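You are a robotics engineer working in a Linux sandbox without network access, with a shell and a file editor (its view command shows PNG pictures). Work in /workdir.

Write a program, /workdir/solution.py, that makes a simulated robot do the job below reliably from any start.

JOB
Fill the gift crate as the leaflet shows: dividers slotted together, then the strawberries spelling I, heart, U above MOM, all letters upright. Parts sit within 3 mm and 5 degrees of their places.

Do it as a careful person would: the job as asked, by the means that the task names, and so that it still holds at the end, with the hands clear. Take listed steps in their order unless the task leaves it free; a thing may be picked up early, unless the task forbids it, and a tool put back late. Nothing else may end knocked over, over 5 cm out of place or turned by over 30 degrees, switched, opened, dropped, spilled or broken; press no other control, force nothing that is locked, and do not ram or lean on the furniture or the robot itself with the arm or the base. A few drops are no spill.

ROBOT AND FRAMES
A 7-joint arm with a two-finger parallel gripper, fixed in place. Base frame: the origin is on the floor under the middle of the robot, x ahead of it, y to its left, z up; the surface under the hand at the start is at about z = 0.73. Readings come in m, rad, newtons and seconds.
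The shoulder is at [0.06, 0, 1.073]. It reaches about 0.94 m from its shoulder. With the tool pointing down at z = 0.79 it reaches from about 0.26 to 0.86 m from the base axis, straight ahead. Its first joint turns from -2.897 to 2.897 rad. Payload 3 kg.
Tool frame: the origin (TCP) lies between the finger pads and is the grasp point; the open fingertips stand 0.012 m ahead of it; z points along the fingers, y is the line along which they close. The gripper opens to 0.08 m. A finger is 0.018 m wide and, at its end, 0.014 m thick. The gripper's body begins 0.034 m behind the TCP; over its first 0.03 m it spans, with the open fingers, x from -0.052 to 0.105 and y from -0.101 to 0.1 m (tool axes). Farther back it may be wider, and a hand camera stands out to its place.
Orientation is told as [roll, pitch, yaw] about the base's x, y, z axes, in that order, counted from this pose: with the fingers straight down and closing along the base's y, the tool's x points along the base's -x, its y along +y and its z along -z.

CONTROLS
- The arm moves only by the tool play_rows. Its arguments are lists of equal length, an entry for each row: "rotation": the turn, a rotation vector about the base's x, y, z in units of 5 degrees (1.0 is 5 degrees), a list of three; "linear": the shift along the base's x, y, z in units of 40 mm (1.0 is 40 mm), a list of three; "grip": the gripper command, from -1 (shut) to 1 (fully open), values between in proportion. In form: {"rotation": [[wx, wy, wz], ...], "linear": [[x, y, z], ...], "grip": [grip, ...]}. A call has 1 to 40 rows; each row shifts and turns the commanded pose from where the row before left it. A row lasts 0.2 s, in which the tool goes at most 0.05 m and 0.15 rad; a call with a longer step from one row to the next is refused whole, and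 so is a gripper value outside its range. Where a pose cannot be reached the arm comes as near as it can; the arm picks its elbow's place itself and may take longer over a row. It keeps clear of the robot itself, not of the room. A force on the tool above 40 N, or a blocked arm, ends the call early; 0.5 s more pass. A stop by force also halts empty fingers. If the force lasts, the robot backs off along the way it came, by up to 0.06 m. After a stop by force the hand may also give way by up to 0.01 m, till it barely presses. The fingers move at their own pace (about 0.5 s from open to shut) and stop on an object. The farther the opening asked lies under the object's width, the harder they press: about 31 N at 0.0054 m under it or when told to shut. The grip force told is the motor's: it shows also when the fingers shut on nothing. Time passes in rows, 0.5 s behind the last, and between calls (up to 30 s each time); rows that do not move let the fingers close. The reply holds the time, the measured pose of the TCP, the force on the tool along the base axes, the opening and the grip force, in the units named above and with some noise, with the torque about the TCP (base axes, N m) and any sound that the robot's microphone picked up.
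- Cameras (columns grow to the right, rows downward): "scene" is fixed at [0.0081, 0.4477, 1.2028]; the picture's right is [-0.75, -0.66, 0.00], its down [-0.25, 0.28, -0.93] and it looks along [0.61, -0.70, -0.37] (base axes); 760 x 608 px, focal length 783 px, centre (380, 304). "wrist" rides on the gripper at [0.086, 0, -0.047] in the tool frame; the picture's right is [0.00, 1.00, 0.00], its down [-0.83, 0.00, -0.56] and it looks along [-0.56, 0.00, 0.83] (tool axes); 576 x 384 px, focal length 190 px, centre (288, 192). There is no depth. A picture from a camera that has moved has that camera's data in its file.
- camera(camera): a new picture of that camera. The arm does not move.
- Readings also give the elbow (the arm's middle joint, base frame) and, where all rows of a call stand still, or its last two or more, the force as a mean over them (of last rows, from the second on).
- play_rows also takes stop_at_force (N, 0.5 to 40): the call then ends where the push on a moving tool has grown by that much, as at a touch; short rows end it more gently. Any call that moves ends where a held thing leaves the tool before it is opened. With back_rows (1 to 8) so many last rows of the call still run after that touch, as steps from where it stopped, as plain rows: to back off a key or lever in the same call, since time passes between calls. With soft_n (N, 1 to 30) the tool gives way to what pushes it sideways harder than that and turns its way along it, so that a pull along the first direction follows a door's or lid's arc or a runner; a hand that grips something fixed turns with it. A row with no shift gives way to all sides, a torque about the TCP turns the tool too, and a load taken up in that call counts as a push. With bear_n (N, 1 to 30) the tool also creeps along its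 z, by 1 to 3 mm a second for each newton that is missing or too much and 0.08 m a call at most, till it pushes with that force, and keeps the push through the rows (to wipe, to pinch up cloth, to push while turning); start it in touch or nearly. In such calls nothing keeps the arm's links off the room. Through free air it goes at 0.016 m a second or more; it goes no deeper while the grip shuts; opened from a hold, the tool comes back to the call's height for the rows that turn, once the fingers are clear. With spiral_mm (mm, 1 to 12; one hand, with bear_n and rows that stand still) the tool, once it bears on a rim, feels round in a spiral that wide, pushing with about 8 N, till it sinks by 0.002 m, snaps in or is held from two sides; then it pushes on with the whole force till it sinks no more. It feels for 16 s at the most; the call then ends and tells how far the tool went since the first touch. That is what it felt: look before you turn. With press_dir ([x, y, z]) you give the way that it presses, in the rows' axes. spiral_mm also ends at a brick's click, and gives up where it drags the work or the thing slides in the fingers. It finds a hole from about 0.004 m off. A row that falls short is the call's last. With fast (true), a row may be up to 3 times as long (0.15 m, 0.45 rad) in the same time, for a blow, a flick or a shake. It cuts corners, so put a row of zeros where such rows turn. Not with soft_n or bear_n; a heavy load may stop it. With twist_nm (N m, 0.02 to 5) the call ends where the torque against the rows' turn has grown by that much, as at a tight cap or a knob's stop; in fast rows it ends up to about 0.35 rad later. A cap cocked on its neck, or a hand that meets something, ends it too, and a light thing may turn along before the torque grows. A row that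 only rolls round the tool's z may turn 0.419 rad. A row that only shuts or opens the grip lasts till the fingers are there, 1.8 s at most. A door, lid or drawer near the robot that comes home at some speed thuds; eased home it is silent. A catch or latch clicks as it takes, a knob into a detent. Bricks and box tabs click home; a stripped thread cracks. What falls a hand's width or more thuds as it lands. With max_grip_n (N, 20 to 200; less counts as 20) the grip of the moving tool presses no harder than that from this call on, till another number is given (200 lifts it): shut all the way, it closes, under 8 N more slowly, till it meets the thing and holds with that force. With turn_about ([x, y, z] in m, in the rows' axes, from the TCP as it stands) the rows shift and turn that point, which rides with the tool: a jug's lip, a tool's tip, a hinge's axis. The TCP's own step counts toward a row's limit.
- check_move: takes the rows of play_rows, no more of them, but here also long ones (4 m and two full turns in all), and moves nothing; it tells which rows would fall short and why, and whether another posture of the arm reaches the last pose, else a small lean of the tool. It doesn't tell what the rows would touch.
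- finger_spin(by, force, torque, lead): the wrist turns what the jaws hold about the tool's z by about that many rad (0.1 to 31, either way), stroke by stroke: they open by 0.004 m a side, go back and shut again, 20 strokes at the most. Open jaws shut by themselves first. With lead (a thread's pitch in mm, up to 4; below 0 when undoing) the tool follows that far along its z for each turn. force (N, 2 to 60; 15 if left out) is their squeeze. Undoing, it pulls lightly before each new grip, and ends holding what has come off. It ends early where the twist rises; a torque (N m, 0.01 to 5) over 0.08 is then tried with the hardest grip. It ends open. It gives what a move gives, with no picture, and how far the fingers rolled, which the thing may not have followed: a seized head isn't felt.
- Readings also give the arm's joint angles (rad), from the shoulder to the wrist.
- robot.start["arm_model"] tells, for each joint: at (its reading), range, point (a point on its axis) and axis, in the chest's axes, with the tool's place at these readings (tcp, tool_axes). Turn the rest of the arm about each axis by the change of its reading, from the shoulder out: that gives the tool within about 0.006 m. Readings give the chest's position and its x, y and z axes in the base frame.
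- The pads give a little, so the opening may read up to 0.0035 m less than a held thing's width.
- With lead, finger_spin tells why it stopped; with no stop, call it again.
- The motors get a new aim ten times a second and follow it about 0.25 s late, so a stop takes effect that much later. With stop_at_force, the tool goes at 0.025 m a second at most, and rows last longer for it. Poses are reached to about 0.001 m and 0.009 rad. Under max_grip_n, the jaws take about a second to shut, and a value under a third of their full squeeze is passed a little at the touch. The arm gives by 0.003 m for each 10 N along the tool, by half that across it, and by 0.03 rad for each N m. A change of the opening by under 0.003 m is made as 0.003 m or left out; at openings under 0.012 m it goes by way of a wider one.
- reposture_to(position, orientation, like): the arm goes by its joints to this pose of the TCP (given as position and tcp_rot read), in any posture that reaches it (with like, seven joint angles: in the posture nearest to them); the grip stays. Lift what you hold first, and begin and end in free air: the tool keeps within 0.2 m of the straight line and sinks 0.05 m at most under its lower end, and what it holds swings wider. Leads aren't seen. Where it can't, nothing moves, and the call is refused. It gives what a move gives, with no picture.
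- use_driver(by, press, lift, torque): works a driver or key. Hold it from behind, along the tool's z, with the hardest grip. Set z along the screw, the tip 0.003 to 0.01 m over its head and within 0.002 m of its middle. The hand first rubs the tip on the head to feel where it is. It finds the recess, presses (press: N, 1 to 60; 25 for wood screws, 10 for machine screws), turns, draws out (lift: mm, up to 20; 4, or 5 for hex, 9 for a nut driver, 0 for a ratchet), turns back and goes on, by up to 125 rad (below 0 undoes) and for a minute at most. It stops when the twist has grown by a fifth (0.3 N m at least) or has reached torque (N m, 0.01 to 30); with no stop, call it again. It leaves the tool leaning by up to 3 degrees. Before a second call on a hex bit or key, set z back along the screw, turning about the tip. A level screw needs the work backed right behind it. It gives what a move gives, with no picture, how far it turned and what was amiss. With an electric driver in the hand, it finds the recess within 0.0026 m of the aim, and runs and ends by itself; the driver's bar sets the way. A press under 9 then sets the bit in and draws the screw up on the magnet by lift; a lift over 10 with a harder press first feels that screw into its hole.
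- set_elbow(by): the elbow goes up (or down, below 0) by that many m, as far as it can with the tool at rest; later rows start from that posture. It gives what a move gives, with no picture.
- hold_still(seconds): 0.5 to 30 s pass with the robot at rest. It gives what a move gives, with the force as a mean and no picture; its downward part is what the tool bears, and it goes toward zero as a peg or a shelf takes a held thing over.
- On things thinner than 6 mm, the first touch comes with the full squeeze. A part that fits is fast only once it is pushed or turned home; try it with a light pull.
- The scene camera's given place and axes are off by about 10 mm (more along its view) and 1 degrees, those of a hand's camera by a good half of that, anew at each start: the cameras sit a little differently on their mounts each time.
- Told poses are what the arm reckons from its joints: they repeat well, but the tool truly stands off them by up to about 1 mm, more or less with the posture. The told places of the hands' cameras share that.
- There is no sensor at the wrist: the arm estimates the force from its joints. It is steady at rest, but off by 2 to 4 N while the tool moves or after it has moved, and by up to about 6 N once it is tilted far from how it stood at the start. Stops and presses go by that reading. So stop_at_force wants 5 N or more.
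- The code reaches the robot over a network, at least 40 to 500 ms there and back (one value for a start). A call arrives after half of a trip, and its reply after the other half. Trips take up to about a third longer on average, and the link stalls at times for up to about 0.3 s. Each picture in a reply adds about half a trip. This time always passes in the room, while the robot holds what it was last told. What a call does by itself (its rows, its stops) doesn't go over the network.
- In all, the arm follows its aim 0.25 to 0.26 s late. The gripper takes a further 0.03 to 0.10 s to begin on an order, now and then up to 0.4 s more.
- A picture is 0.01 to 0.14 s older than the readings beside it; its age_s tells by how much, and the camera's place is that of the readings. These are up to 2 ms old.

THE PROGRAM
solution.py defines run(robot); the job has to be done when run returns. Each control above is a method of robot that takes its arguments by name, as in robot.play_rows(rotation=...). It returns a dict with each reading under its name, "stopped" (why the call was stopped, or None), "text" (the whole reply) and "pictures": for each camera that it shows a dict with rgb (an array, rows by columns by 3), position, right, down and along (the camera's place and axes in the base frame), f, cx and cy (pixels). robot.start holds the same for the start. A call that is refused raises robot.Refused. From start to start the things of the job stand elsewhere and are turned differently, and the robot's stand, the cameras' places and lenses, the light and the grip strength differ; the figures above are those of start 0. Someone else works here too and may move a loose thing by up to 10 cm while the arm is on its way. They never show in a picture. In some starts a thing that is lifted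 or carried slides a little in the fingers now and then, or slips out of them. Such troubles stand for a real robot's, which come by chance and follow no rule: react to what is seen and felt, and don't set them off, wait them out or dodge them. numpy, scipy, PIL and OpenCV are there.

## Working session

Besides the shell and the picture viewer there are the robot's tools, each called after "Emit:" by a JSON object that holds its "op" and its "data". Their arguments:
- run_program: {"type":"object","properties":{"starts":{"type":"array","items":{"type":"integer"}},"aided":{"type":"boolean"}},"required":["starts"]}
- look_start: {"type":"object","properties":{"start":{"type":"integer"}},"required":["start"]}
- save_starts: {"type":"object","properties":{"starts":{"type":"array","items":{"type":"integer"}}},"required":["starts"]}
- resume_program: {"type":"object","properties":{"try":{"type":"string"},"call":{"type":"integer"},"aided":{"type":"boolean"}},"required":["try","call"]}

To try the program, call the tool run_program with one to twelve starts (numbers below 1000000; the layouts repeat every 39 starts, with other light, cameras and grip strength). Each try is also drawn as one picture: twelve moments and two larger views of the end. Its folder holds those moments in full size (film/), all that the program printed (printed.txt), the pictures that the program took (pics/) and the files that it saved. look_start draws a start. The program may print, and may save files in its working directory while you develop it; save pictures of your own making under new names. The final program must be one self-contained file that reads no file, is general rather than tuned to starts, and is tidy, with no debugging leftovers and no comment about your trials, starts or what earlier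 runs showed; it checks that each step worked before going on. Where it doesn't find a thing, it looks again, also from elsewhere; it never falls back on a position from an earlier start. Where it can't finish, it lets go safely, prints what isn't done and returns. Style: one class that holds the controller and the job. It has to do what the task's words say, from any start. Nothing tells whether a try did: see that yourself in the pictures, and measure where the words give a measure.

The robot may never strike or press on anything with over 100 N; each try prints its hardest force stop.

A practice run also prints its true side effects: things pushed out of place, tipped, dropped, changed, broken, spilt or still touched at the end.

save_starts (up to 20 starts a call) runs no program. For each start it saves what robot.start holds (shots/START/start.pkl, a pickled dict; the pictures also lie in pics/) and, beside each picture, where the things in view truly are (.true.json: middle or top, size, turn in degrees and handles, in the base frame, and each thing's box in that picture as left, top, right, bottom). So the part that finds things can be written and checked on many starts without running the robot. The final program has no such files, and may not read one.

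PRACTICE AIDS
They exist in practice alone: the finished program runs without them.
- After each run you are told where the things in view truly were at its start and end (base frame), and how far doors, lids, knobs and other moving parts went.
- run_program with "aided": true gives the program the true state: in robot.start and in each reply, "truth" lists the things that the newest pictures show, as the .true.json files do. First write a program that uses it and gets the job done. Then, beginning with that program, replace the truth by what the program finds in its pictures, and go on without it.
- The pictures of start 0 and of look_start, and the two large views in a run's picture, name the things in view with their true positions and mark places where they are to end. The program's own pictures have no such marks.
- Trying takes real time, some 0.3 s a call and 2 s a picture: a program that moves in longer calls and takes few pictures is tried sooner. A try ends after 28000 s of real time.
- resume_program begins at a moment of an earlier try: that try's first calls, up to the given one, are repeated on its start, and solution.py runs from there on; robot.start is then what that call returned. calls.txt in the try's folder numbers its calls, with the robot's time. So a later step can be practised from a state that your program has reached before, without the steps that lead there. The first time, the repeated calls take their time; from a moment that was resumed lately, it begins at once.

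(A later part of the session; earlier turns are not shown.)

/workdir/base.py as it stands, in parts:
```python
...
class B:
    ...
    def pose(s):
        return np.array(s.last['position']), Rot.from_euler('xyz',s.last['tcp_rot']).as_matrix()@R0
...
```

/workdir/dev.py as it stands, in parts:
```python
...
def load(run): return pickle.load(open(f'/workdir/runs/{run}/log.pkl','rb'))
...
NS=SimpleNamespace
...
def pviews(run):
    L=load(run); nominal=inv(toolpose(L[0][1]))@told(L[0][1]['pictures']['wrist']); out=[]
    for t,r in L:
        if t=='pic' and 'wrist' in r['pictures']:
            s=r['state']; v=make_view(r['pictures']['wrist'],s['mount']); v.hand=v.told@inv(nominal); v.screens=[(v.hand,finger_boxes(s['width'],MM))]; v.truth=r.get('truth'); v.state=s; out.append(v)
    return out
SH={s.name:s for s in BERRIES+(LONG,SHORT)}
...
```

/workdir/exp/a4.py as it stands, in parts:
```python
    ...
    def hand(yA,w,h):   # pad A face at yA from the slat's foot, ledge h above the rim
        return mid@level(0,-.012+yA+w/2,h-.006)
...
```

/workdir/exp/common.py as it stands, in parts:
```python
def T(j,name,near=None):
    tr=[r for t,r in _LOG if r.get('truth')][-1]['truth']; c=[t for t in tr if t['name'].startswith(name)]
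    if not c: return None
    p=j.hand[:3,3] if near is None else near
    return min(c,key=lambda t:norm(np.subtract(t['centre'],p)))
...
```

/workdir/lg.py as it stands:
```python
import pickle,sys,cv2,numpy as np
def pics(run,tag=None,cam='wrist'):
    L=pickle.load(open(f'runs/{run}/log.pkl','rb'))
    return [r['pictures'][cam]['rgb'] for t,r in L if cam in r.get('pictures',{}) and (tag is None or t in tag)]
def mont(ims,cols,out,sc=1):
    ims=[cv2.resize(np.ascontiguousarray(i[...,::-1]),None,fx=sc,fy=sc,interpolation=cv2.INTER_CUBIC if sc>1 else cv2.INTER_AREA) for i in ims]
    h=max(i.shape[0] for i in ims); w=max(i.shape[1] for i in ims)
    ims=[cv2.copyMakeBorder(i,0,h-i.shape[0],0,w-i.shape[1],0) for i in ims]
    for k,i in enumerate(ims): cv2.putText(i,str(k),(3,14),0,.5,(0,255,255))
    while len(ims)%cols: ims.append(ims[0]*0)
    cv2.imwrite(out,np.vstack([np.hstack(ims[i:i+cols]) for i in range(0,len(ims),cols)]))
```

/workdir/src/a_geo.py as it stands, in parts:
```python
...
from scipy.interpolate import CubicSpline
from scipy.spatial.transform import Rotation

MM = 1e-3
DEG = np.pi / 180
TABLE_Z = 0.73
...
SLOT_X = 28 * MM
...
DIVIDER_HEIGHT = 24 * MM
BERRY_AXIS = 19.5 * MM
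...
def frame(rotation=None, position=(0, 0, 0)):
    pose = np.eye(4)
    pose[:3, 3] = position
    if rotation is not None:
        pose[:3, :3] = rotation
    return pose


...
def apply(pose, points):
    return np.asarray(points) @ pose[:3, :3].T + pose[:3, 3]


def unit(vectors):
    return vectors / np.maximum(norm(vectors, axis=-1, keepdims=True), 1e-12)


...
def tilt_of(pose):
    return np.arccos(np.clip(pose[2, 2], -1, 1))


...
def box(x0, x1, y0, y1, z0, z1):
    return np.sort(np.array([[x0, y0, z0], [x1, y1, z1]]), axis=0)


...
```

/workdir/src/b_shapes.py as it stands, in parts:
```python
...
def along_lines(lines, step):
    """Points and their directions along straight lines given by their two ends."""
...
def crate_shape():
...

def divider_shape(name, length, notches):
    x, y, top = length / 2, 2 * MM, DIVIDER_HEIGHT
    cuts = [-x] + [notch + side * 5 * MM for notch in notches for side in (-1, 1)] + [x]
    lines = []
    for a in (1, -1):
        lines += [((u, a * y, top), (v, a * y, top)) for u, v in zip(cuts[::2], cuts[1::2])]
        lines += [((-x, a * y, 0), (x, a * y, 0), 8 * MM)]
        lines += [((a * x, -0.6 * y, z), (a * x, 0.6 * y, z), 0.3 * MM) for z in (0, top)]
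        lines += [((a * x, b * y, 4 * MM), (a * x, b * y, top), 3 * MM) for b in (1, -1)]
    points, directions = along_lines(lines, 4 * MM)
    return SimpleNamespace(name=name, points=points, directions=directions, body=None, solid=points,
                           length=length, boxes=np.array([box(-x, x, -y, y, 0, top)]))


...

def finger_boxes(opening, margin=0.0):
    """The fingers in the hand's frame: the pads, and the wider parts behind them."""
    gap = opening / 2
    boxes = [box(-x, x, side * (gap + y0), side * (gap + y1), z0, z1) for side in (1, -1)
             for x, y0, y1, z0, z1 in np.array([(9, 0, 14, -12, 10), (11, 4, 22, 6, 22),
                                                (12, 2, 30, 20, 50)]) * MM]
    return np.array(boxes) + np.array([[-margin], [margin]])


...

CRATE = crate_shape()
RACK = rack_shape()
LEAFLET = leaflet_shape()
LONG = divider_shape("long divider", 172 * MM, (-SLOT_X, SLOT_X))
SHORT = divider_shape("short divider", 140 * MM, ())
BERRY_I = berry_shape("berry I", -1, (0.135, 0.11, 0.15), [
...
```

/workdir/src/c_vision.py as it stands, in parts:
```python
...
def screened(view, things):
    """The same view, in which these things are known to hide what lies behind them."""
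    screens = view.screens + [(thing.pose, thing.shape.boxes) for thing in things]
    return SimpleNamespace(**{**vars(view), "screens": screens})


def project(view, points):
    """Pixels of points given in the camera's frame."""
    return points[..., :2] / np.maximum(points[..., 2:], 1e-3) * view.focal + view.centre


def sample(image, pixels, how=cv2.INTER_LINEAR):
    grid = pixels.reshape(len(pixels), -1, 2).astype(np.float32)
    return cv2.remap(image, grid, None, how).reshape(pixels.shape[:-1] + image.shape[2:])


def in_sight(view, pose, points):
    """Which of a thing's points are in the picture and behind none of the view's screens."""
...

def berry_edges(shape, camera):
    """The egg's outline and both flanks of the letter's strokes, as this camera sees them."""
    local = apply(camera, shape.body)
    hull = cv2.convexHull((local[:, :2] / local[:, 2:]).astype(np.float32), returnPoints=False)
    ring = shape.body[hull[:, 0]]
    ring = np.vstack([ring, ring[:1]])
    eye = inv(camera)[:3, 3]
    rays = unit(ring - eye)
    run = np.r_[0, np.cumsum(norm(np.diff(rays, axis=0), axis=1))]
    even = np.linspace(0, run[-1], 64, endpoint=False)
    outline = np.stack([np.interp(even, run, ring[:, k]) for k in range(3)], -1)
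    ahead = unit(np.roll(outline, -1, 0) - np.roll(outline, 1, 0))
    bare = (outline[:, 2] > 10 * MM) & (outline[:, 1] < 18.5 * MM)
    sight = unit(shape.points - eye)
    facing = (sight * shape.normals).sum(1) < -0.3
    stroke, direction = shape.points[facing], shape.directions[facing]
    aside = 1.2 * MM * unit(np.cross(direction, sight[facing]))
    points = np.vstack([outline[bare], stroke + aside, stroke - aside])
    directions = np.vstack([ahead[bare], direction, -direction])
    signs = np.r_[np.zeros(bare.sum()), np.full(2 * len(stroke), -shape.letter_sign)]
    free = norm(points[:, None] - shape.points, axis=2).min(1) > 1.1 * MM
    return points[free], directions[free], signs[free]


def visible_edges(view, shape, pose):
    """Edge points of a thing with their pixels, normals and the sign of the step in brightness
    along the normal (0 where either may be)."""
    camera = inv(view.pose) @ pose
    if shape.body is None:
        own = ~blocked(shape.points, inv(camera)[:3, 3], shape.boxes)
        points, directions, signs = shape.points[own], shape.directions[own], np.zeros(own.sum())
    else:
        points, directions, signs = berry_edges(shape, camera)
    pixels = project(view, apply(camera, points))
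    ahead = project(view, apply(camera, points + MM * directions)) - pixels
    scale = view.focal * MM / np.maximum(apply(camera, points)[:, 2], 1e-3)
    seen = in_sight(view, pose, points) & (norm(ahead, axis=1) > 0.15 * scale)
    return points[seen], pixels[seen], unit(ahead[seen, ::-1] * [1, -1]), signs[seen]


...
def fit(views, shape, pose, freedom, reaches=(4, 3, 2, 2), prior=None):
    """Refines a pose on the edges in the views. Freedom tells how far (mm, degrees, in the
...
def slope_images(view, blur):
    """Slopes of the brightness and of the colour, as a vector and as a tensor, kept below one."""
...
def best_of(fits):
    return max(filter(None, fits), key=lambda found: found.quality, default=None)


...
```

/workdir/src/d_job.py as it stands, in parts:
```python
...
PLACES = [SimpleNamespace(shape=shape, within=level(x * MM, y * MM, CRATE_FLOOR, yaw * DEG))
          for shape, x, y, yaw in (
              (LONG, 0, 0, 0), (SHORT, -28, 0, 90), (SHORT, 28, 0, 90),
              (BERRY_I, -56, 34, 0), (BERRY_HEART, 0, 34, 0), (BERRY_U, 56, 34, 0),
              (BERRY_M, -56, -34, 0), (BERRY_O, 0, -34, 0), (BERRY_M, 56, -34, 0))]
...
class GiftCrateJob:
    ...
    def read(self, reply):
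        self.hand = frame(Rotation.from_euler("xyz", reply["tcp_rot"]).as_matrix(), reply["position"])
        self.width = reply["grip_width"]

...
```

```bash
cd /workdir; python - <<'E'
import re
s=open('src/b_shapes.py').read()
i=s.index('def divider_shape'); j=s.index('def finger_boxes')
new='''def divider_shape(name, length, notches, notched_edge):
    """A slat along x whose notches reach from one edge (0 below, 1 above) to its middle."""
    x, y, top = length / 2, 2 * MM, DIVIDER_HEIGHT
    cuts = [-x] + [notch + side * 5 * MM for notch in notches for side in (-1, 1)] + [x]
    rim, back = (0, top) if notched_edge == 0 else (top, 0)
    lines, sides = [], []
    for a in (1, -1):
        lines += [((u, a * y, rim), (v, a * y, rim)) for u, v in zip(cuts[::2], cuts[1::2])]
        lines += [((-x, a * y, back), (x, a * y, back))]
        lines += [((a * x, -0.6 * y, z), (a * x, 0.6 * y, z), 0.6 * MM) for z in (0, top)]
        lines += [((a * x, b * y, 0), (a * x, b * y, top), 3 * MM) for b in (1, -1)]
        sides += [(notch + b * 2.2 * MM, a * y, z) for notch in notches for b in (1, -1)
                  for z in rim + (back - rim) * np.linspace(0.1, 0.4, 4)]
    points, directions = along_lines(lines, 5 * MM)
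    middle = np.array([0, 0, top / 2])
    faces = np.sign(points - middle) * (np.abs(points - middle) > np.array([x, y, top / 2]) - 1e-6)
    return SimpleNamespace(
        name=name, points=points, directions=directions, faces=faces, notches=np.array(sides), body=None,
        solid=points, length=length, middle=middle, boxes=np.array([box(-x, x, -y, y, 0, top)]))


def berry_form():
    """What all berries share: an egg that lies along y in an oval cup, with leaves at +y. The skin is
    a sample of its surface, with the area that each point shows in each of many directions."""
    angles = np.linspace(0, np.pi, 33)
    radii = np.array([0, 4.7, 9.1, 13.0, 16.1, 17.3, 16.1, 10.9, 0]) * MM
    radius = CubicSpline(np.linspace(0, np.pi, 9), radii, bc_type="natural")(angles)
    along = -23.5 * MM + 43.5 * MM * (1 - np.cos(angles)) / 2
    around = np.linspace(0, 2 * np.pi, 40, endpoint=False)
    outward = np.stack([np.cos(around), 0 * around, np.sin(around)], -1)
    egg = radius[:, None, None] * outward + np.c_[0 * along, along, 0 * along + BERRY_AXIS][:, None]
    normals = unit(outward - np.gradient(radius, along)[:, None, None] * np.array([0, 1, 0]))
    egg, normals = egg.reshape(-1, 3), normals.reshape(-1, 3)

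    def oval(x, y, z):
        return np.c_[x * np.cos(around), y * np.sin(around), z + 0 * around] * MM

    cup = np.vstack([oval(15 + 5.5 * k, 19 + 6 * k, 11 * k) for k in np.linspace(0, 1, 8)]
                    + [oval(15 * k, 19 * k, 0) for k in np.linspace(0.1, 0.9, 9)])
    leaves = np.vstack([outward * r * MM + [0, (21.5 + 0.4 * r) * MM, BERRY_AXIS] for r in (3, 6, 9, 12)])
    dense = np.vstack([egg, cup, leaves])
    kinds = np.repeat([COAT, CUP, LEAF], [len(egg), len(cup), len(leaves)])
    _, kept, group = np.unique(np.c_[np.round(dense / (5 * MM)), kinds], axis=0, return_index=True,
                               return_inverse=True)
    shown = np.zeros((len(DIRECTIONS), len(kept)), np.float32)
    for row, direction in zip(shown, DIRECTIONS):
        across = np.linalg.svd(direction[None])[2][1:]
        nearest_first = np.argsort(-dense @ direction)
        front = np.unique(np.round(dense[nearest_first] @ across.T / (3.5 * MM)) @ [1, 100], return_index=True)[1]
        np.add.at(row, group.ravel()[nearest_first[front]], 1)
    return SimpleNamespace(body=egg, body_normals=normals, along=along, radius=radius, solid=dense[kept],
                           kinds=kinds[kept], shown=shown, middle=np.array([0, 0, 17 * MM]),
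                           boxes=np.array([box(-18, 18, -6, 21, 0, 32), box(-11, 11, -24, 27, 0, 38)]) * MM)


def berry_shape(name, letter_sign, colour, strokes):
    """A berry with a raised letter that is lighter (+1) or darker (-1) than its coat. Strokes are
    given in mm as seen from above."""
    def on_coat(flat):
        r = np.interp(flat[:, 1], BERRY.along, BERRY.radius) + 0.6 * MM
        return np.c_[flat, BERRY_AXIS + np.sqrt(r ** 2 - flat[:, 0] ** 2)]

    lines = [(a, b) for stroke in strokes for a, b in zip(stroke, stroke[1:])]
    flat, flat_directions = along_lines(np.array(lines) * MM, 1.2 * MM)
    points, body, normals = on_coat(flat), BERRY.body, BERRY.body_normals
    to_letter = norm(body[:, None] - points, axis=2)
    bare = (to_letter.min(1) > 3 * MM) & (body[:, 2] > 17 * MM) & (np.abs(body[:, 1] + 2 * MM) < 19 * MM)
    return SimpleNamespace(
        **vars(BERRY), name=name, points=points, normals=normals[to_letter.argmin(0)],
        directions=unit(on_coat(flat + 1e-4 * flat_directions) - points), letter_sign=letter_sign,
        colour=np.array(colour), coat=body[bare][::3], coat_normals=normals[bare][::3])


'''
s=s[:i]+new+s[j:]
s=s.replace('''CRATE = crate_shape()''','''DIRECTIONS = unit(np.random.default_rng(0).normal(size=(500, 3)))
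COAT, CUP, LEAF = range(3)
CUP_COLOUR, LEAF_COLOUR, SLAT_COLOUR = np.array([(0.27, 0.0, -0.95), (-0.05, -0.4, -0.8), (0.3, -0.27, 0.0)])
BERRY = berry_form()
CRATE = crate_shape()''').replace('(-SLOT_X, SLOT_X))','(-SLOT_X, SLOT_X), 1)').replace('140 * MM, ())','140 * MM, (0,), 0)')
open('src/b_shapes.py','w').write(s)
E
cat > src/c_wide.py <<'E'


# ---------------------------------------------------------------- parts that lie anyhow

def poses_from(rotations, middles, shape):
    poses = np.tile(np.eye(4), (len(middles), 1, 1))
    poses[:, :3, :3] = rotations.as_matrix()
    poses[:, :3, 3] = middles - poses[:, :3, :3] @ shape.middle
    return poses


def middle_of(part):
    return apply(part.pose, part.shape.middle)


def pixels_of(view, poses, points):
    """Pixels of the points for each of many poses, and the eye's place in each pose's frame."""
    cameras = (inv(view.pose) @ poses).astype(np.float32)
    local = points.astype(np.float32) @ cameras[:, :3, :3].transpose(0, 2, 1) + cameras[:, None, :3, 3]
    return project(view, local), -np.einsum("nij,ni->nj", cameras[:, :3, :3], cameras[:, :3, 3])


def swarm(merit, shape, poses, spread):
    """The best pose that random steps from these lead to. The steps (mm, degrees) shrink from round
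    to round, while the poorer poses are given up."""
    chance, spread = np.random.default_rng(len(poses)), np.array(spread) * [MM, MM, MM, DEG, DEG, DEG]
    merits = np.concatenate([merit(poses[k:k + 3000]) for k in range(0, len(poses), 3000)])
    for stage, count in enumerate((200, 150, 100, 60, 40, 25, 15, 8, 4, 2)):
        best = np.argsort(-merits)[:count]
        brood = min(2400 // len(best), 150)
        steps = chance.normal(size=(len(best), brood, 6)) * chance.random((len(best), brood, 1)) * spread * 0.85 ** stage
        steps[:, 0] = 0
        steps = steps.reshape(-1, 6)
        tried = np.repeat(poses[best], brood, 0) @ poses_from(Rotation.from_rotvec(steps[:, 3:]),
                                                              shape.middle + steps[:, :3], shape)
        merits = merit(tried).reshape(-1, brood)
        poses, merits = tried.reshape(-1, brood, 4, 4)[np.arange(len(best)), merits.argmax(1)], merits.max(1)
    return SimpleNamespace(shape=shape, pose=poses[merits.argmax()], quality=merits.max())


def colour_odds(view, colour, spread):
    """From 1 where a pixel is far likelier on a thing of this colour than elsewhere in the picture, to -1."""
    colours, step = np.dstack([view.chroma, view.light]), np.array([0.04, 0.04, 0.15])
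    cells = np.ravel_multi_index(np.clip(colours / step + 24, 0, 47).astype(int).transpose(2, 0, 1), (48,) * 3)
    usual = gaussian_filter(np.bincount(cells.ravel(), minlength=48 ** 3).reshape((48,) * 3) / cells.size, 0.8)
    usual = usual.ravel()[cells] / step.prod() + 0.05
    own = np.exp(-(((colours - colour) / spread) ** 2).sum(2) / 2) / (np.prod(spread) * (2 * np.pi) ** 1.5)
    return ((own - usual) / (own + usual)).astype(np.float32)


def covered(view, pose, hulls):
    """The pixels that these convex clouds of points cover."""
    mask = np.zeros(view.light.shape, np.uint8)
    for points in hulls:
        local = apply(inv(view.pose) @ pose, points)
        if (local[:, 2] > 0.01).all():
            cv2.fillConvexPoly(mask, cv2.convexHull(np.round(project(view, local)).astype(np.int32)), 1)
    return mask > 0


def corners_of(boxes):
    return np.stack([np.where(ends, boxes[:, 1], boxes[:, 0]) for ends in product((0, 1), repeat=3)], 1)


def berry_merit(views, shape, known):
    """Rates poses by how well the berry's coat, cup and leaves cover pixels of their colours."""
    odds = []
    for view in views:
        spread = np.r_[0.045 + 0.09 * np.abs(shape.colour[:2]), 0.4]
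        maps = np.array([colour_odds(view, shape.colour, spread), colour_odds(view, CUP_COLOUR, (0.07, 0.06, 0.4)),
                         colour_odds(view, LEAF_COLOUR, (0.1, 0.2, 0.4)) * 0.8 + 0.7])
        for other in known:
            if other.shape.body is not None:
                maps[:, covered(view, other.pose, [other.shape.solid])] = -0.3
        maps[:, covered(view, view.hand, corners_of(view.screens[0][1]))] = 0
        odds.append([cv2.GaussianBlur(each, (0, 0), 1.0) for each in maps])

    def merit(poses):
        total = 0
        for view, maps in zip(views, odds):
            pixels, eyes = pixels_of(view, poses, shape.solid)
            shown = shape.shown[((eyes - shape.middle) @ DIRECTIONS.T).argmax(1)]
            for kind, each in enumerate(maps):
                total += (sample(each, pixels[:, shape.kinds == kind]) * shown[:, shape.kinds == kind]).sum(1)
        return total / len(views) / shape.shown.sum(1).mean()
    return merit


def divider_merit(views, shape, known):
    """Rates poses by how well the slat's edges and notches lie on edges that no known thing explains,
    and its faces on even, pale wood."""
    x, top = shape.length / 2, DIVIDER_HEIGHT
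    face = np.array([(u, 0, v * top) for u in np.linspace(-x + 5 * MM, x - 5 * MM, 10) for v in (0.27, 0.73)])
    points = np.vstack([shape.points[::3], shape.notches[::2]])
    directions = np.vstack([shape.directions[::3], np.tile([0, 0, 1], (len(shape.notches[::2]), 1))])
    faces = np.vstack([shape.faces[::3], np.sign(shape.notches[::2]) * [0, 1, 0]])
    maps = []
    for view in views:
        tensor = slope_images(view, 1.3)[1]
        pale = colour_odds(view, SLAT_COLOUR, (0.06, 0.07, 0.45)) - norm(tensor, axis=2)
        explained = np.zeros(pale.shape, np.uint8)
        for thing in known:
            if thing.shape in (LONG, SHORT):
                explained |= covered(view, thing.pose, corners_of(thing.shape.boxes))
        explained = cv2.dilate(explained, np.ones((5, 5))) > 0
        maps.append((tensor * ~explained[..., None], np.where(explained, -0.3, pale)))

    def merit(poses):
        total = 0
        for view, (tensor, pale) in zip(views, maps):
            pixels, eyes = pixels_of(view, poses, np.vstack([points, points + MM * directions, face]))
            pixels, ahead, inside = np.split(pixels, [len(points), 2 * len(points)], axis=1)
            facing = sum((eyes[:, None, k] - points[:, k]) * faces[:, k] > 0 for k in range(3)) > 0
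            tx, ty = unit(ahead - pixels).transpose(2, 0, 1)
            along = (sample(tensor, pixels) * np.dstack([ty * ty - tx * tx, -2 * tx * ty])).sum(2)
            total += 0.7 * (along * facing).sum(1) / facing.sum(1) + 0.3 * sample(pale, inside).mean(1)
        return total / len(views)
    return merit


def find_fallen(views, shape, known, near, radius):
    """The likeliest pose of a part that lies within the radius of a point, whichever way up."""
    chance, count = np.random.default_rng(0), 6000 if shape.body is not None else 30000
    angle, distance = chance.uniform(0, 2 * np.pi, count), radius * np.sqrt(chance.random(count))
    middles = np.c_[near[0] + distance * np.cos(angle), near[1] + distance * np.sin(angle),
                    TABLE_Z + chance.uniform(2, 45, count) * MM]
    if shape.body is None:
        rotations = Rotation.from_euler("xyz", chance.uniform(-1, 1, (count, 3)) * [np.pi, 15 * DEG, np.pi])
        merit, spread = divider_merit(views, shape, known), (25, 8, 8, 40, 8, 8)
    else:
        rotations = Rotation.random(count, chance)
        merit, spread = berry_merit(views, shape, known), (8, 8, 8, 35, 35, 35)

    def plausible(poses):
        heights = poses[:, 2, :3] @ shape.solid[::5].T + poses[:, 2, 3:] - TABLE_Z
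        return merit(poses) - 20 * np.abs(heights.min(1) - np.clip(heights.min(1), 0, 45 * MM))
    return swarm(plausible, shape, poses_from(rotations, middles, shape), spread)
E
sed -i 's/^from scipy.spatial.transform/from scipy.ndimage import gaussian_filter\n&/' src/a_geo.py
sed -i 's/if thing.shape in (LONG, SHORT):/if thing.shape is LONG or thing.shape is SHORT:/' src/c_wide.py
cat > t13.py <<'E'
import sys,re
from dev import *
KEY={'long divider':'long','short divider':'short','berry I':'white','berry heart':'red','berry U':'pink','berry M':'brown','berry O':'beige'}
def cases(runs):
    for run in runs:
        V=pviews(run); earlier=[]
        for m in re.finditer(r'^(.*) pic (\d+) \[',open(f'runs/{run}/printed.txt').read(),re.M):
            sh=SH[m[1]]; k=int(m[2]); vs=V[k:k+4]; at=apply(vs[0].hand,[.04,0,0]); st=vs[0].state
            c=np.mean([v.hand[:3,3] for v in vs[1:]],0)
            t=min([t for t in vs[1].truth if t['name'].startswith(KEY[sh.name])],key=lambda t:norm(t['centre'][:2]-c[:2]))
            known=[NS(shape=SH[n],pose=p) for n,p in st['loose']]+[NS(shape=PLACES[i].shape,pose=st['crate']@PLACES[i].within) for i in st['filled']]
            yield run,k,sh,vs,at,t,known,earlier
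def dots(v,f,sc=3,half=45):
    im=cv2.resize(np.clip(255*(v.image/255)**.7,0,255).astype(np.uint8),None,fx=sc,fy=sc,interpolation=cv2.INTER_CUBIC); sh=f.shape
    px,eye=pixels_of(v,f.pose[None],sh.solid if sh.body is not None else np.vstack([sh.points,sh.notches]))
    if sh.body is not None:
        w=sh.shown[(DIRECTIONS@(eye[0]-sh.middle)).argmax()]
        for p,k,a in zip(px[0],sh.kinds,w):
            if a: cv2.circle(im,tuple(((p+.5)*sc).astype(int)),1,((255,0,255),(0,255,255),(0,255,0))[k],-1)
    else:
        for p in px[0]: cv2.circle(im,tuple(((p+.5)*sc).astype(int)),1,(0,0,255),-1)
    c=((project(v,apply(inv(v.pose),middle_of(f)))+.5)*sc).astype(int)+half*sc; im=cv2.copyMakeBorder(im,*[half*sc]*4,0)
    return im[max(c[1]-half*sc,0):c[1]+half*sc,max(c[0]-half*sc,0):c[0]+half*sc]
if __name__=='__main__':
    ims=[]; res=[]
    for run,k,sh,vs,at,t,known,earlier in cases(sys.argv[1:]):
        t0=time.time(); a=find_fallen(vs[:1],sh,known+earlier,at,.12); t1=time.time()
        f=find_fallen(vs[1:],sh,known+earlier,t['centre']+np.array([.004,-.004,0]),.015); earlier.append(f); res.append((run,k,f.pose))
        c=apply(f.pose,[0,MM,19*MM] if sh.body is not None else sh.middle); yaw=np.arctan2(f.pose[1,0],f.pose[0,0])/DEG
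        print(len(ims),run[4:],k,sh.name,'over q%.2f d%.0f | q%.2f'%(a.quality,norm(middle_of(a)[:2]-t['centre'][:2])*1e3,f.quality),((c-t['centre'])*1e3).round(),'tilt %.0f/%d yaw %.0f/%d'%(tilt_of(f.pose)/DEG,t['tilt'],yaw,t['yaw']),'%.1fs %.1fs'%(t1-t0,time.time()-t1))
        ims.append(dots(vs[1],f) if sh.body is not None else dots(vs[1],f,2,95))
    mont(ims,7 if sh.body is not None else 5,'v/a.png'); pickle.dump(res,open('res_%s.pkl'%sys.argv[1][:3],'wb'))
E
python t13.py 018_start7 018_start9 018_start12 018_start16
```

```text
0 start7 24 berry I over q0.28 d13 | q0.13 [ 1. -2.  1.] tilt 123/113 yaw 44/62 1.0s 2.9s
1 start7 29 berry heart over q0.63 d7 | q0.43 [ 1.  1. -4.] tilt 37/26 yaw -98/-118 1.1s 3.1s
2 start7 34 berry U over q0.77 d4 | q0.66 [0. 1. 1.] tilt 17/0 yaw -89/-91 0.9s 2.7s
3 start7 39 berry M over q0.70 d4 | q0.41 [ 5.  0. -6.] tilt 135/67 yaw 105/-132 1.2s 3.0s
4 start7 44 berry O over q0.63 d4 | q0.44 [-10.   6.  -1.] tilt 95/120 yaw -73/-56 1.2s 3.2s
5 start7 49 berry M over q0.67 d16 | q0.31 [ -2. -10. -24.] tilt 133/0 yaw -24/-98 1.5s 4.3s
6 start9 22 berry I over q0.42 d3 | q0.25 [-0.  0. -1.] tilt 86/77 yaw -41/-59 1.4s 2.6s
7 start9 27 berry heart over q0.55 d6 | q0.36 [ 0.  1. -1.] tilt 14/0 yaw -7/-13 0.9s 2.4s
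8 start9 32 berry U over q0.80 d10 | q0.72 [-0.  1.  0.] tilt 11/14 yaw -83/-78 0.7s 2.2s
9 start9 37 berry M over q0.70 d7 | q0.59 [ 2. -1. -0.] tilt 26/23 yaw -173/-161 0.9s 2.4s
10 start9 42 berry O over q0.70 d5 | q0.66 [ 0.  1. -1.] tilt 14/0 yaw -71/-72 1.1s 2.4s
11 start9 47 berry M over q0.64 d8 | q0.39 [0. 1. 0.] tilt 2/0 yaw -87/-85 0.8s 2.9s
12 start12 22 berry I over q0.40 d7 | q0.22 [ 0. -1.  1.] tilt 124/116 yaw 82/89 1.3s 3.8s
13 start12 27 berry heart over q0.73 d39 | q0.34 [ 1. -2. -1.] tilt 71/68 yaw -101/-109 1.2s 4.0s
14 start12 32 berry U over q0.71 d28 | q0.60 [ 0. -1.  1.] tilt 11/20 yaw -48/-41 1.4s 2.7s
15 start12 37 berry M over q0.87 d101 | q0.64 [-1. -1. -3.] tilt 131/120 yaw 39/56 1.0s 2.3s
16 start12 42 berry O over q0.73 d14 | q0.29 [ 0. -1.  2.] tilt 139/134 yaw -169/-148 0.9s 2.6s
17 start12 47 berry M over q0.76 d78 | q0.34 [ 1. -0. -1.] tilt 148/116 yaw -103/-100 0.7s 2.8s
18 start16 22 berry I over q0.70 d10 | q0.25 [-1. -1.  0.] tilt 10/0 yaw -33/-27 1.0s 2.5s
19 start16 27 berry heart over q0.53 d1 | q0.27 [-1. -0.  0.] tilt 6/1 yaw -44/-41 0.8s 2.4s
20 start16 32 berry U over q0.91 d4 | q0.65 [-1.  0.  1.] tilt 128/123 yaw -164/-166 0.7s 2.3s
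21 start16 38 berry O over q0.54 d2 | q0.46 [ 0.  0. -1.] tilt 79/70 yaw -33/-37 0.9s 2.9s
```

View /workdir/v/a.png

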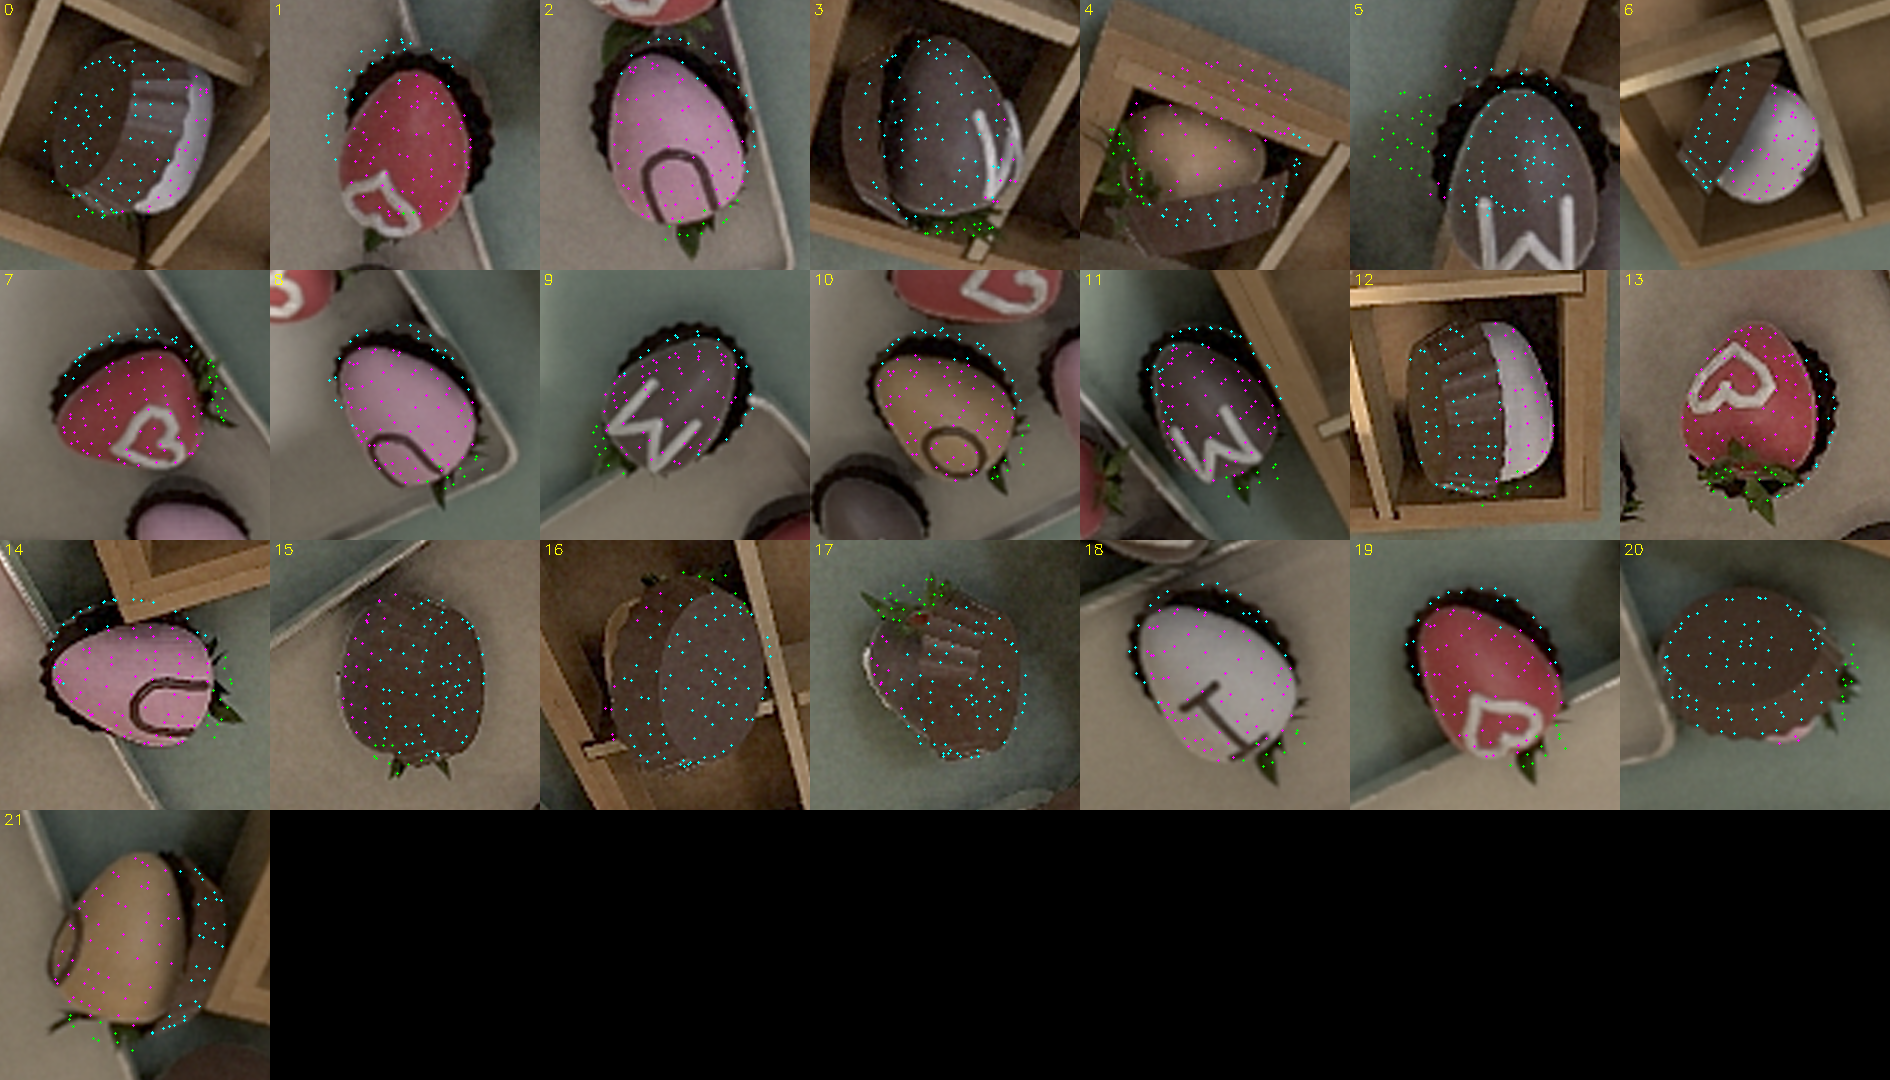

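```bash
cd /workdir; python - <<'E'
s=open('src/b_shapes.py').read()
i=s.index('def berry_form'); j=s.index('def berry_shape')
new='''def evenly_around(count):
    """Directions spread evenly over the sphere."""
    z, angle = np.linspace(-1, 1, count), np.arange(count) * np.pi * (3 - np.sqrt(5))
    return np.c_[np.sqrt(1 - z ** 2) * np.cos(angle), np.sqrt(1 - z ** 2) * np.sin(angle), z]


def egg_radius(y):
    return np.interp(y, EGG_Y, EGG_RADII)


def cup_radii(z):
    return CUP_FOOT + np.multiply.outer(z / CUP_HEIGHT, CUP_RIM - CUP_FOOT)


def oval(radii, z, count):
    angle = np.arange(count) * 2 * np.pi / count
    return np.c_[radii[0] * np.cos(angle), radii[1] * np.sin(angle), np.full(count, z)]


def behind_berry(points, towards):
    """Which of a berry's own points its egg or its cup hides in these directions."""
    x, y, z = (points[:, None] + np.arange(1, 46, 2)[:, None] * MM * towards[..., None, :]).transpose(2, 0, 1)
    wall = np.hypot(*(np.stack([x, y], -1) / cup_radii(np.clip(z, 0, CUP_HEIGHT))).transpose(2, 0, 1))
    in_cup = (z > 0.3 * MM) & (z < CUP_HEIGHT - 0.3 * MM) & (wall < 0.97)
    return (in_cup | (np.hypot(x, z - BERRY_AXIS) < egg_radius(y) - 0.6 * MM)).any(1)


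def berry_form():
    """What all berries share: an egg that lies along y in an oval cup, with leaves at +y. Its skin is
    a sample of the surface, with the area that each point shows towards each of the DIRECTIONS."""
    outward = oval((1, 1), 0, 40)[:, [0, 2, 1]]
    egg = EGG_RADII[:, None, None] * outward + np.c_[0 * EGG_Y, EGG_Y, 0 * EGG_Y + BERRY_AXIS][:, None]
    egg_normals = unit(outward - np.gradient(EGG_RADII, EGG_Y)[:, None, None] * np.array([0, 1, 0]))
    egg, egg_normals = egg.reshape(-1, 3), egg_normals.reshape(-1, 3)
    ball = evenly_around(170)
    on_egg = (unit(egg - [0, 0, BERRY_AXIS]) @ ball.T).argmax(0)
    on_egg = on_egg[egg[on_egg, 2] > CUP_HEIGHT]
    wall = np.vstack([oval(cup_radii(z), z, 22) for z in np.array([2, 6, 10]) * MM])
    foot = np.vstack([oval(CUP_FOOT * size, 0, count) for size, count in ((0.2, 3), (0.55, 9), (0.88, 16))])
    gap = np.vstack([oval(CUP_RIM * size, CUP_HEIGHT, 26) for size in (0.76, 0.93)])
    gap = gap[np.hypot(gap[:, 0], CUP_HEIGHT - BERRY_AXIS) > egg_radius(gap[:, 1])]
    leaves = np.vstack([outward[::5] * r * MM + [0, (21.5 + 0.4 * r) * MM, BERRY_AXIS] for r in (5, 11)])
    parts = [(COAT, egg[on_egg], egg_normals[on_egg], 25), (CUP, wall, unit(wall * [1, 0.7, 0] - [0, 0, 9 * MM]), 25),
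             (CUP, foot, [0, 0, -1], 32), (GAP, gap, [0, 0, 1], 18), (LEAF, leaves, [0, 0, 0], 10)]
    skin = np.vstack([points for _, points, _, _ in parts])
    kinds = np.concatenate([[kind] * len(points) for kind, points, _, _ in parts])
    facing = np.vstack([np.broadcast_to(normals, points.shape) * area for _, points, normals, area in parts])
    shown = np.where(kinds == LEAF, 10, np.maximum(DIRECTIONS @ facing.T, 0))
    shown *= np.array([~behind_berry(skin, direction) for direction in DIRECTIONS])
    solid = np.vstack([skin[kinds != GAP], oval(CUP_RIM, CUP_HEIGHT, 30)])
    return SimpleNamespace(body=egg, body_normals=egg_normals, skin=skin, kinds=kinds, solid=solid,
                           shown=(shown / shown.sum(1).mean()).astype(np.float32), middle=np.array([0, 0, 17 * MM]),
                           boxes=np.array([box(-18, 18, -6, 21, 0, 32), box(-11, 11, -24, 27, 0, 38)]) * MM)


'''
s=s[:i]+new+s[j:]
s=s.replace('np.interp(flat[:, 1], BERRY.along, BERRY.radius)','egg_radius(flat[:, 1])')
i=s.index('DIRECTIONS = '); j=s.index('BERRY = berry_form')
s=s[:i]+'''DIRECTIONS = evenly_around(1200)
BERRY_SWEEP = np.linspace(0, np.pi, 33)
EGG_Y = -23.5 * MM + 43.5 * MM * (1 - np.cos(BERRY_SWEEP)) / 2
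EGG_RADII = CubicSpline(np.linspace(0, np.pi, 9), [0, 4.7, 9.1, 13.0, 16.1, 17.3, 16.1, 10.9, 0],
                        bc_type="natural")(BERRY_SWEEP) * MM
CUP_FOOT, CUP_RIM, CUP_HEIGHT = np.array([15, 19]) * MM, np.array([20.5, 25]) * MM, 11 * MM
COAT, CUP, GAP, LEAF = range(4)
CUP_COLOUR, GAP_COLOUR, LEAF_COLOUR, SLAT_COLOUR = np.array([(0.3, 0.0, -0.95), (0.2, 0.03, -1.6), (0.0, -0.4, -0.9), (0.3, -0.27, 0.0)])
'''+s[j:]
open('src/b_shapes.py','w').write(s)

s=open('src/c_vision.py').read()
i=s.index('def berry_edges'); j=s.index('def visible_edges')
s=s[:i]+'''def berry_edges(shape, camera):
    """The egg's outline, the cup's rim and foot, and both flanks of the letter's strokes, as this
    camera sees them."""
    local = apply(camera, shape.body)
    hull = cv2.convexHull((local[:, :2] / local[:, 2:]).astype(np.float32), returnPoints=False)
    ring = shape.body[hull[:, 0]]
    ring = np.vstack([ring, ring[:1]])
    eye = inv(camera)[:3, 3]
    run = np.r_[0, np.cumsum(norm(np.diff(unit(ring - eye), axis=0), axis=1))]
    even = np.linspace(0, run[-1], 64, endpoint=False)
    rings = [np.stack([np.interp(even, run, ring[:, k]) for k in range(3)], -1),
             oval(CUP_RIM, CUP_HEIGHT, 44), oval(CUP_FOOT, 0, 32)]
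    outline = np.vstack(rings)
    ahead = np.vstack([unit(np.roll(each, -1, 0) - np.roll(each, 1, 0)) for each in rings])
    bare = ~behind_berry(outline, unit(eye - outline)) & (outline[:, 1] < 18.5 * MM)
    bare[:64] &= rings[0][:, 2] > CUP_HEIGHT
    bare[-32:] &= eye[2] < 0
    sight = unit(shape.points - eye)
    facing = (sight * shape.normals).sum(1) < -0.3
    stroke, direction = shape.points[facing], shape.directions[facing]
    aside = 1.2 * MM * unit(np.cross(direction, sight[facing]))
    points = np.vstack([outline[bare], stroke + aside, stroke - aside])
    directions = np.vstack([ahead[bare], direction, -direction])
    signs = np.r_[np.zeros(bare.sum()), np.full(2 * len(stroke), -shape.letter_sign)]
    free = norm(points[:, None] - shape.points, axis=2).min(1) > 1.1 * MM
    return points[free], directions[free], signs[free]


'''+s[j:]
open('src/c_vision.py','w').write(s)

s=open('src/c_wide.py').read()
i=s.index('def berry_merit'); j=s.index('def divider_merit')
s=s[:i]+'''def berry_merit(views, shape, known):
    """Rates poses by how well the berry's coat, cup, leaves and letter cover pixels that look so."""
    looks = []
    for view in views:
        coat = colour_odds(view, shape.colour, np.r_[0.045 + 0.09 * np.abs(shape.colour[:2]), 0.45])
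        cup, gap = colour_odds(view, CUP_COLOUR, (0.08, 0.06, 0.4)), colour_odds(view, GAP_COLOUR, (0.12, 0.09, 0.4))
        leaf = cv2.dilate(colour_odds(view, LEAF_COLOUR, (0.1, 0.2, 0.4)), np.ones((3, 3)))
        stroke = np.clip(shape.letter_sign * (view.light - cv2.medianBlur(view.light, 5)) / 0.15, 0, 1)
        stroke = np.clip(cv2.morphologyEx(shape.letter_sign * view.light, cv2.MORPH_TOPHAT, np.ones((9, 9))) / 0.3 - 1, 0, 1)
        stroke = cv2.dilate(stroke, np.ones((3, 3)))
        maps = np.array([np.maximum(coat, stroke - 0.6), cup, gap, leaf + 0.6, stroke - 0.4])
        for other in known:
            if other.shape.body is not None:
                maps[:, covered(view, other.pose, [other.shape.solid])] = -0.4
        maps[:, covered(view, view.hand, corners_of(view.screens[0][1]))] = 0
        looks.append([cv2.GaussianBlur(each, (0, 0), 1.0) for each in maps])
    letter, normals = shape.points[::3], shape.normals[::3]

    def merit(poses):
        total = 0
        for view, maps in zip(views, looks):
            pixels, eyes = pixels_of(view, poses, np.vstack([shape.skin, letter]))
            towards = unit(eyes - shape.middle)
            shown = np.hstack([shape.shown[NEAREST_DIRECTION.query(towards)[1]],
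                               0.35 / len(letter) * np.maximum(towards @ normals.T, 0)])
            kinds = np.r_[shape.kinds, [LETTER] * len(letter)]
            for kind, each in enumerate(maps):
                total += (sample(each, pixels[:, kinds == kind]) * shown[:, kinds == kind]).sum(1)
        return total / len(views)
    return merit


'''+s[j:]
s=s.replace('''        stroke = np.clip(shape.letter_sign * (view.light - cv2.medianBlur(view.light, 5)) / 0.15, 0, 1)
''','')
s=s.replace('''    return SimpleNamespace(shape=shape, pose=poses[merits.argmax()], quality=merits.max())''','''    return poses[np.argsort(-merits)]''').replace('(200, 150, 100, 60, 40, 25, 15, 8, 4, 2)','(200, 150, 100, 60, 40, 25, 15, 10, 8)').replace('min(2400 // len(best), 150)','min(2400 // len(best), 100)')
s=s.replace('''    return swarm(plausible, shape, poses_from(rotations, middles, shape), spread)''','''    rough = swarm(plausible, shape, poses_from(rotations, middles, shape), spread)
    views = [screened(view, known) for view in views]
    fits = [fit(views, shape, pose, (4, 4, 4, 12, 12, 12), (5, 4, 3, 2, 2)) for pose in rough]
    for found, merit in zip(fits, plausible(np.array([found.pose for found in fits]))):
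        found.edges, found.merit = found.quality, merit
        found.quality = (found.quality + merit) / 2
    return best_of(fits)''')
open('src/c_wide.py','w').write(s)
s=open('src/b_shapes.py').read()
s=s.replace('COAT, CUP, GAP, LEAF = range(4)','COAT, CUP, GAP, LEAF, LETTER = range(5)').replace('DIRECTIONS = evenly_around(1200)','DIRECTIONS = evenly_around(1200)\nNEAREST_DIRECTION = cKDTree(DIRECTIONS)')
open('src/b_shapes.py','w').write(s)
s=open('t13.py').read()
s=s.replace("sh.solid if sh.body","sh.skin if sh.body").replace("((255,0,255),(0,255,255),(0,255,0))","((255,0,255),(0,255,255),(255,255,0),(0,255,0))").replace("| q%.2f'%(a.quality,norm(middle_of(a)[:2]-t['centre'][:2])*1e3,f.quality)","| e%.2f m%.2f'%(a.quality,norm(middle_of(a)[:2]-t['centre'][:2])*1e3,f.edges,f.merit)").replace(",'%.1fs %.1fs'%(t1-t0,time.time()-t1))",")").replace("            yield run","            known.append(NS(shape=CRATE,pose=st['crate'])); yield run")
open('t13.py','w').write(s)
E
sed -i 's/^from scipy.spatial.transform/from scipy.spatial import cKDTree\n&/' src/a_geo.py
time python t13.py 018_start7 018_start9 018_start12 018_start16
cat > t14.py <<'E'
from t13 import *
res={(r,k):p for r,k,p in pickle.load(open('res_018.pkl','rb'))}; S={}
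for run,k,sh,vs,at,t,known,e in cases(['018_start%d'%i for i in (7,9,12,16)]):
    P=res[run,k]
    if abs(tilt_of(P)/DEG-t['tilt'])>8: continue
    for v in vs[1:]:
        px,eye=pixels_of(v,P[None],sh.skin); w=sh.shown[(DIRECTIONS@(eye[0]-sh.middle)).argmax()]; ok=(w>.005)&in_sight(screened(v,known),P,sh.skin)
        c=np.c_[sample(v.chroma,px)[0],sample(v.light,px)[0]]
        for kd in range(4): S.setdefault(sh.name if kd==0 else kd,[]).append(c[ok&(sh.kinds==kd)])
for k,c in S.items(): c=np.vstack(c); print(k,len(c),np.percentile(c,[16,50,84],axis=0).T.round(2).tolist())
E
python t14.py
```

```text
0 start7 24 berry I over q0.50 d11 | e0.66 m0.20 [-0. -0.  1.] tilt 118/113 yaw 75/62
1 start7 29 berry heart over q0.81 d2 | e0.83 m0.60 [ 0. -0.  1.] tilt 25/26 yaw -118/-118
2 start7 34 berry U over q0.91 d0 | e0.92 m0.88 [-0.  0.  1.] tilt 1/0 yaw -91/-91
3 start7 39 berry M over q0.92 d2 | e0.75 m0.61 [-0. -0. -0.] tilt 65/67 yaw -127/-132
4 start7 44 berry O over q0.72 d2 | e0.36 m0.42 [-7.  3.  1.] tilt 102/120 yaw -63/-56
5 start7 49 berry M over q0.69 d6 | e0.83 m0.48 [-0.  0.  1.] tilt 0/0 yaw -98/-98
6 start9 22 berry I over q0.53 d11 | e0.71 m0.34 [-1.  0.  1.] tilt 81/77 yaw -57/-59
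7 start9 27 berry heart over q0.86 d1 | e0.93 m0.65 [ 0. -0.  0.] tilt 1/0 yaw -14/-13
8 start9 32 berry U over q0.91 d1 | e0.91 m0.90 [-0. -0.  1.] tilt 15/14 yaw -78/-78
9 start9 37 berry M over q1.01 d2 | e0.91 m0.91 [0. 1. 0.] tilt 22/23 yaw -161/-161
10 start9 42 berry O over q0.83 d1 | e0.95 m0.81 [-0.  1. -0.] tilt 1/0 yaw -72/-72
11 start9 47 berry M over q0.85 d1 | e0.93 m0.81 [-1.  0.  0.] tilt 1/0 yaw -85/-85
12 start12 22 berry I over q0.59 d8 | e0.73 m0.22 [-0. -1.  0.] tilt 121/116 yaw 93/89
13 start12 27 berry heart over q0.60 d8 | e0.81 m0.43 [ 1. -2.  0.] tilt 69/68 yaw -108/-109
14 start12 32 berry U over q0.94 d4 | e0.91 m0.85 [-0. -2.  1.] tilt 21/20 yaw -42/-41
15 start12 37 berry M over q0.77 d4 | e0.57 m0.70 [-1. -1.  0.] tilt 129/120 yaw 45/56
16 start12 42 berry O over q0.62 d5 | e0.59 m0.21 [ 2. -2.  1.] tilt 135/134 yaw -157/-148
17 start12 47 berry M over q0.74 d82 | e0.74 m0.44 [ 1. -1.  0.] tilt 122/116 yaw -92/-100
18 start16 22 berry I over q0.85 d3 | e0.90 m0.53 [-1. -1. -0.] tilt 1/0 yaw -29/-27
19 start16 27 berry heart over q0.80 d3 | e0.88 m0.63 [-1. -1. -0.] tilt 1/1 yaw -42/-41
20 start16 32 berry U over q0.79 d7 | e0.57 m0.63 [ 1. -1. -0.] tilt 126/123 yaw -167/-166
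21 start16 38 berry O over q0.66 d2 | e0.78 m0.59 [-1. -1.  0.] tilt 72/70 yaw -31/-37
berry I 474 [[0.09, 0.13, 0.19], [0.03, 0.1, 0.17], [-0.75, -0.26, -0.01]]
1 1104 [[0.27, 0.36, 0.42], [-0.15, -0.07, 0.0], [-1.57, -1.32, -1.02]]
2 944 [[0.16, 0.29, 0.43], [-0.03, 0.05, 0.14], [-2.28, -1.85, -1.09]]
3 795 [[0.03, 0.16, 0.34], [-0.35, -0.1, 0.03], [-1.83, -1.27, -0.59]]
berry heart 691 [[0.37, 0.78, 0.97], [0.03, 0.1, 0.17], [-1.11, -0.84, -0.45]]
berry U 600 [[0.35, 0.39, 0.44], [0.13, 0.23, 0.29], [-0.73, -0.32, -0.08]]
berry M 792 [[0.14, 0.24, 0.3], [-0.04, 0.03, 0.09], [-1.4, -1.1, -0.66]]
berry O 394 [[0.29, 0.33, 0.38], [-0.27, -0.18, -0.11], [-1.18, -0.68, -0.38]]
real	1m33.510s
user	1m33.767s
sys	0m2.739s
```

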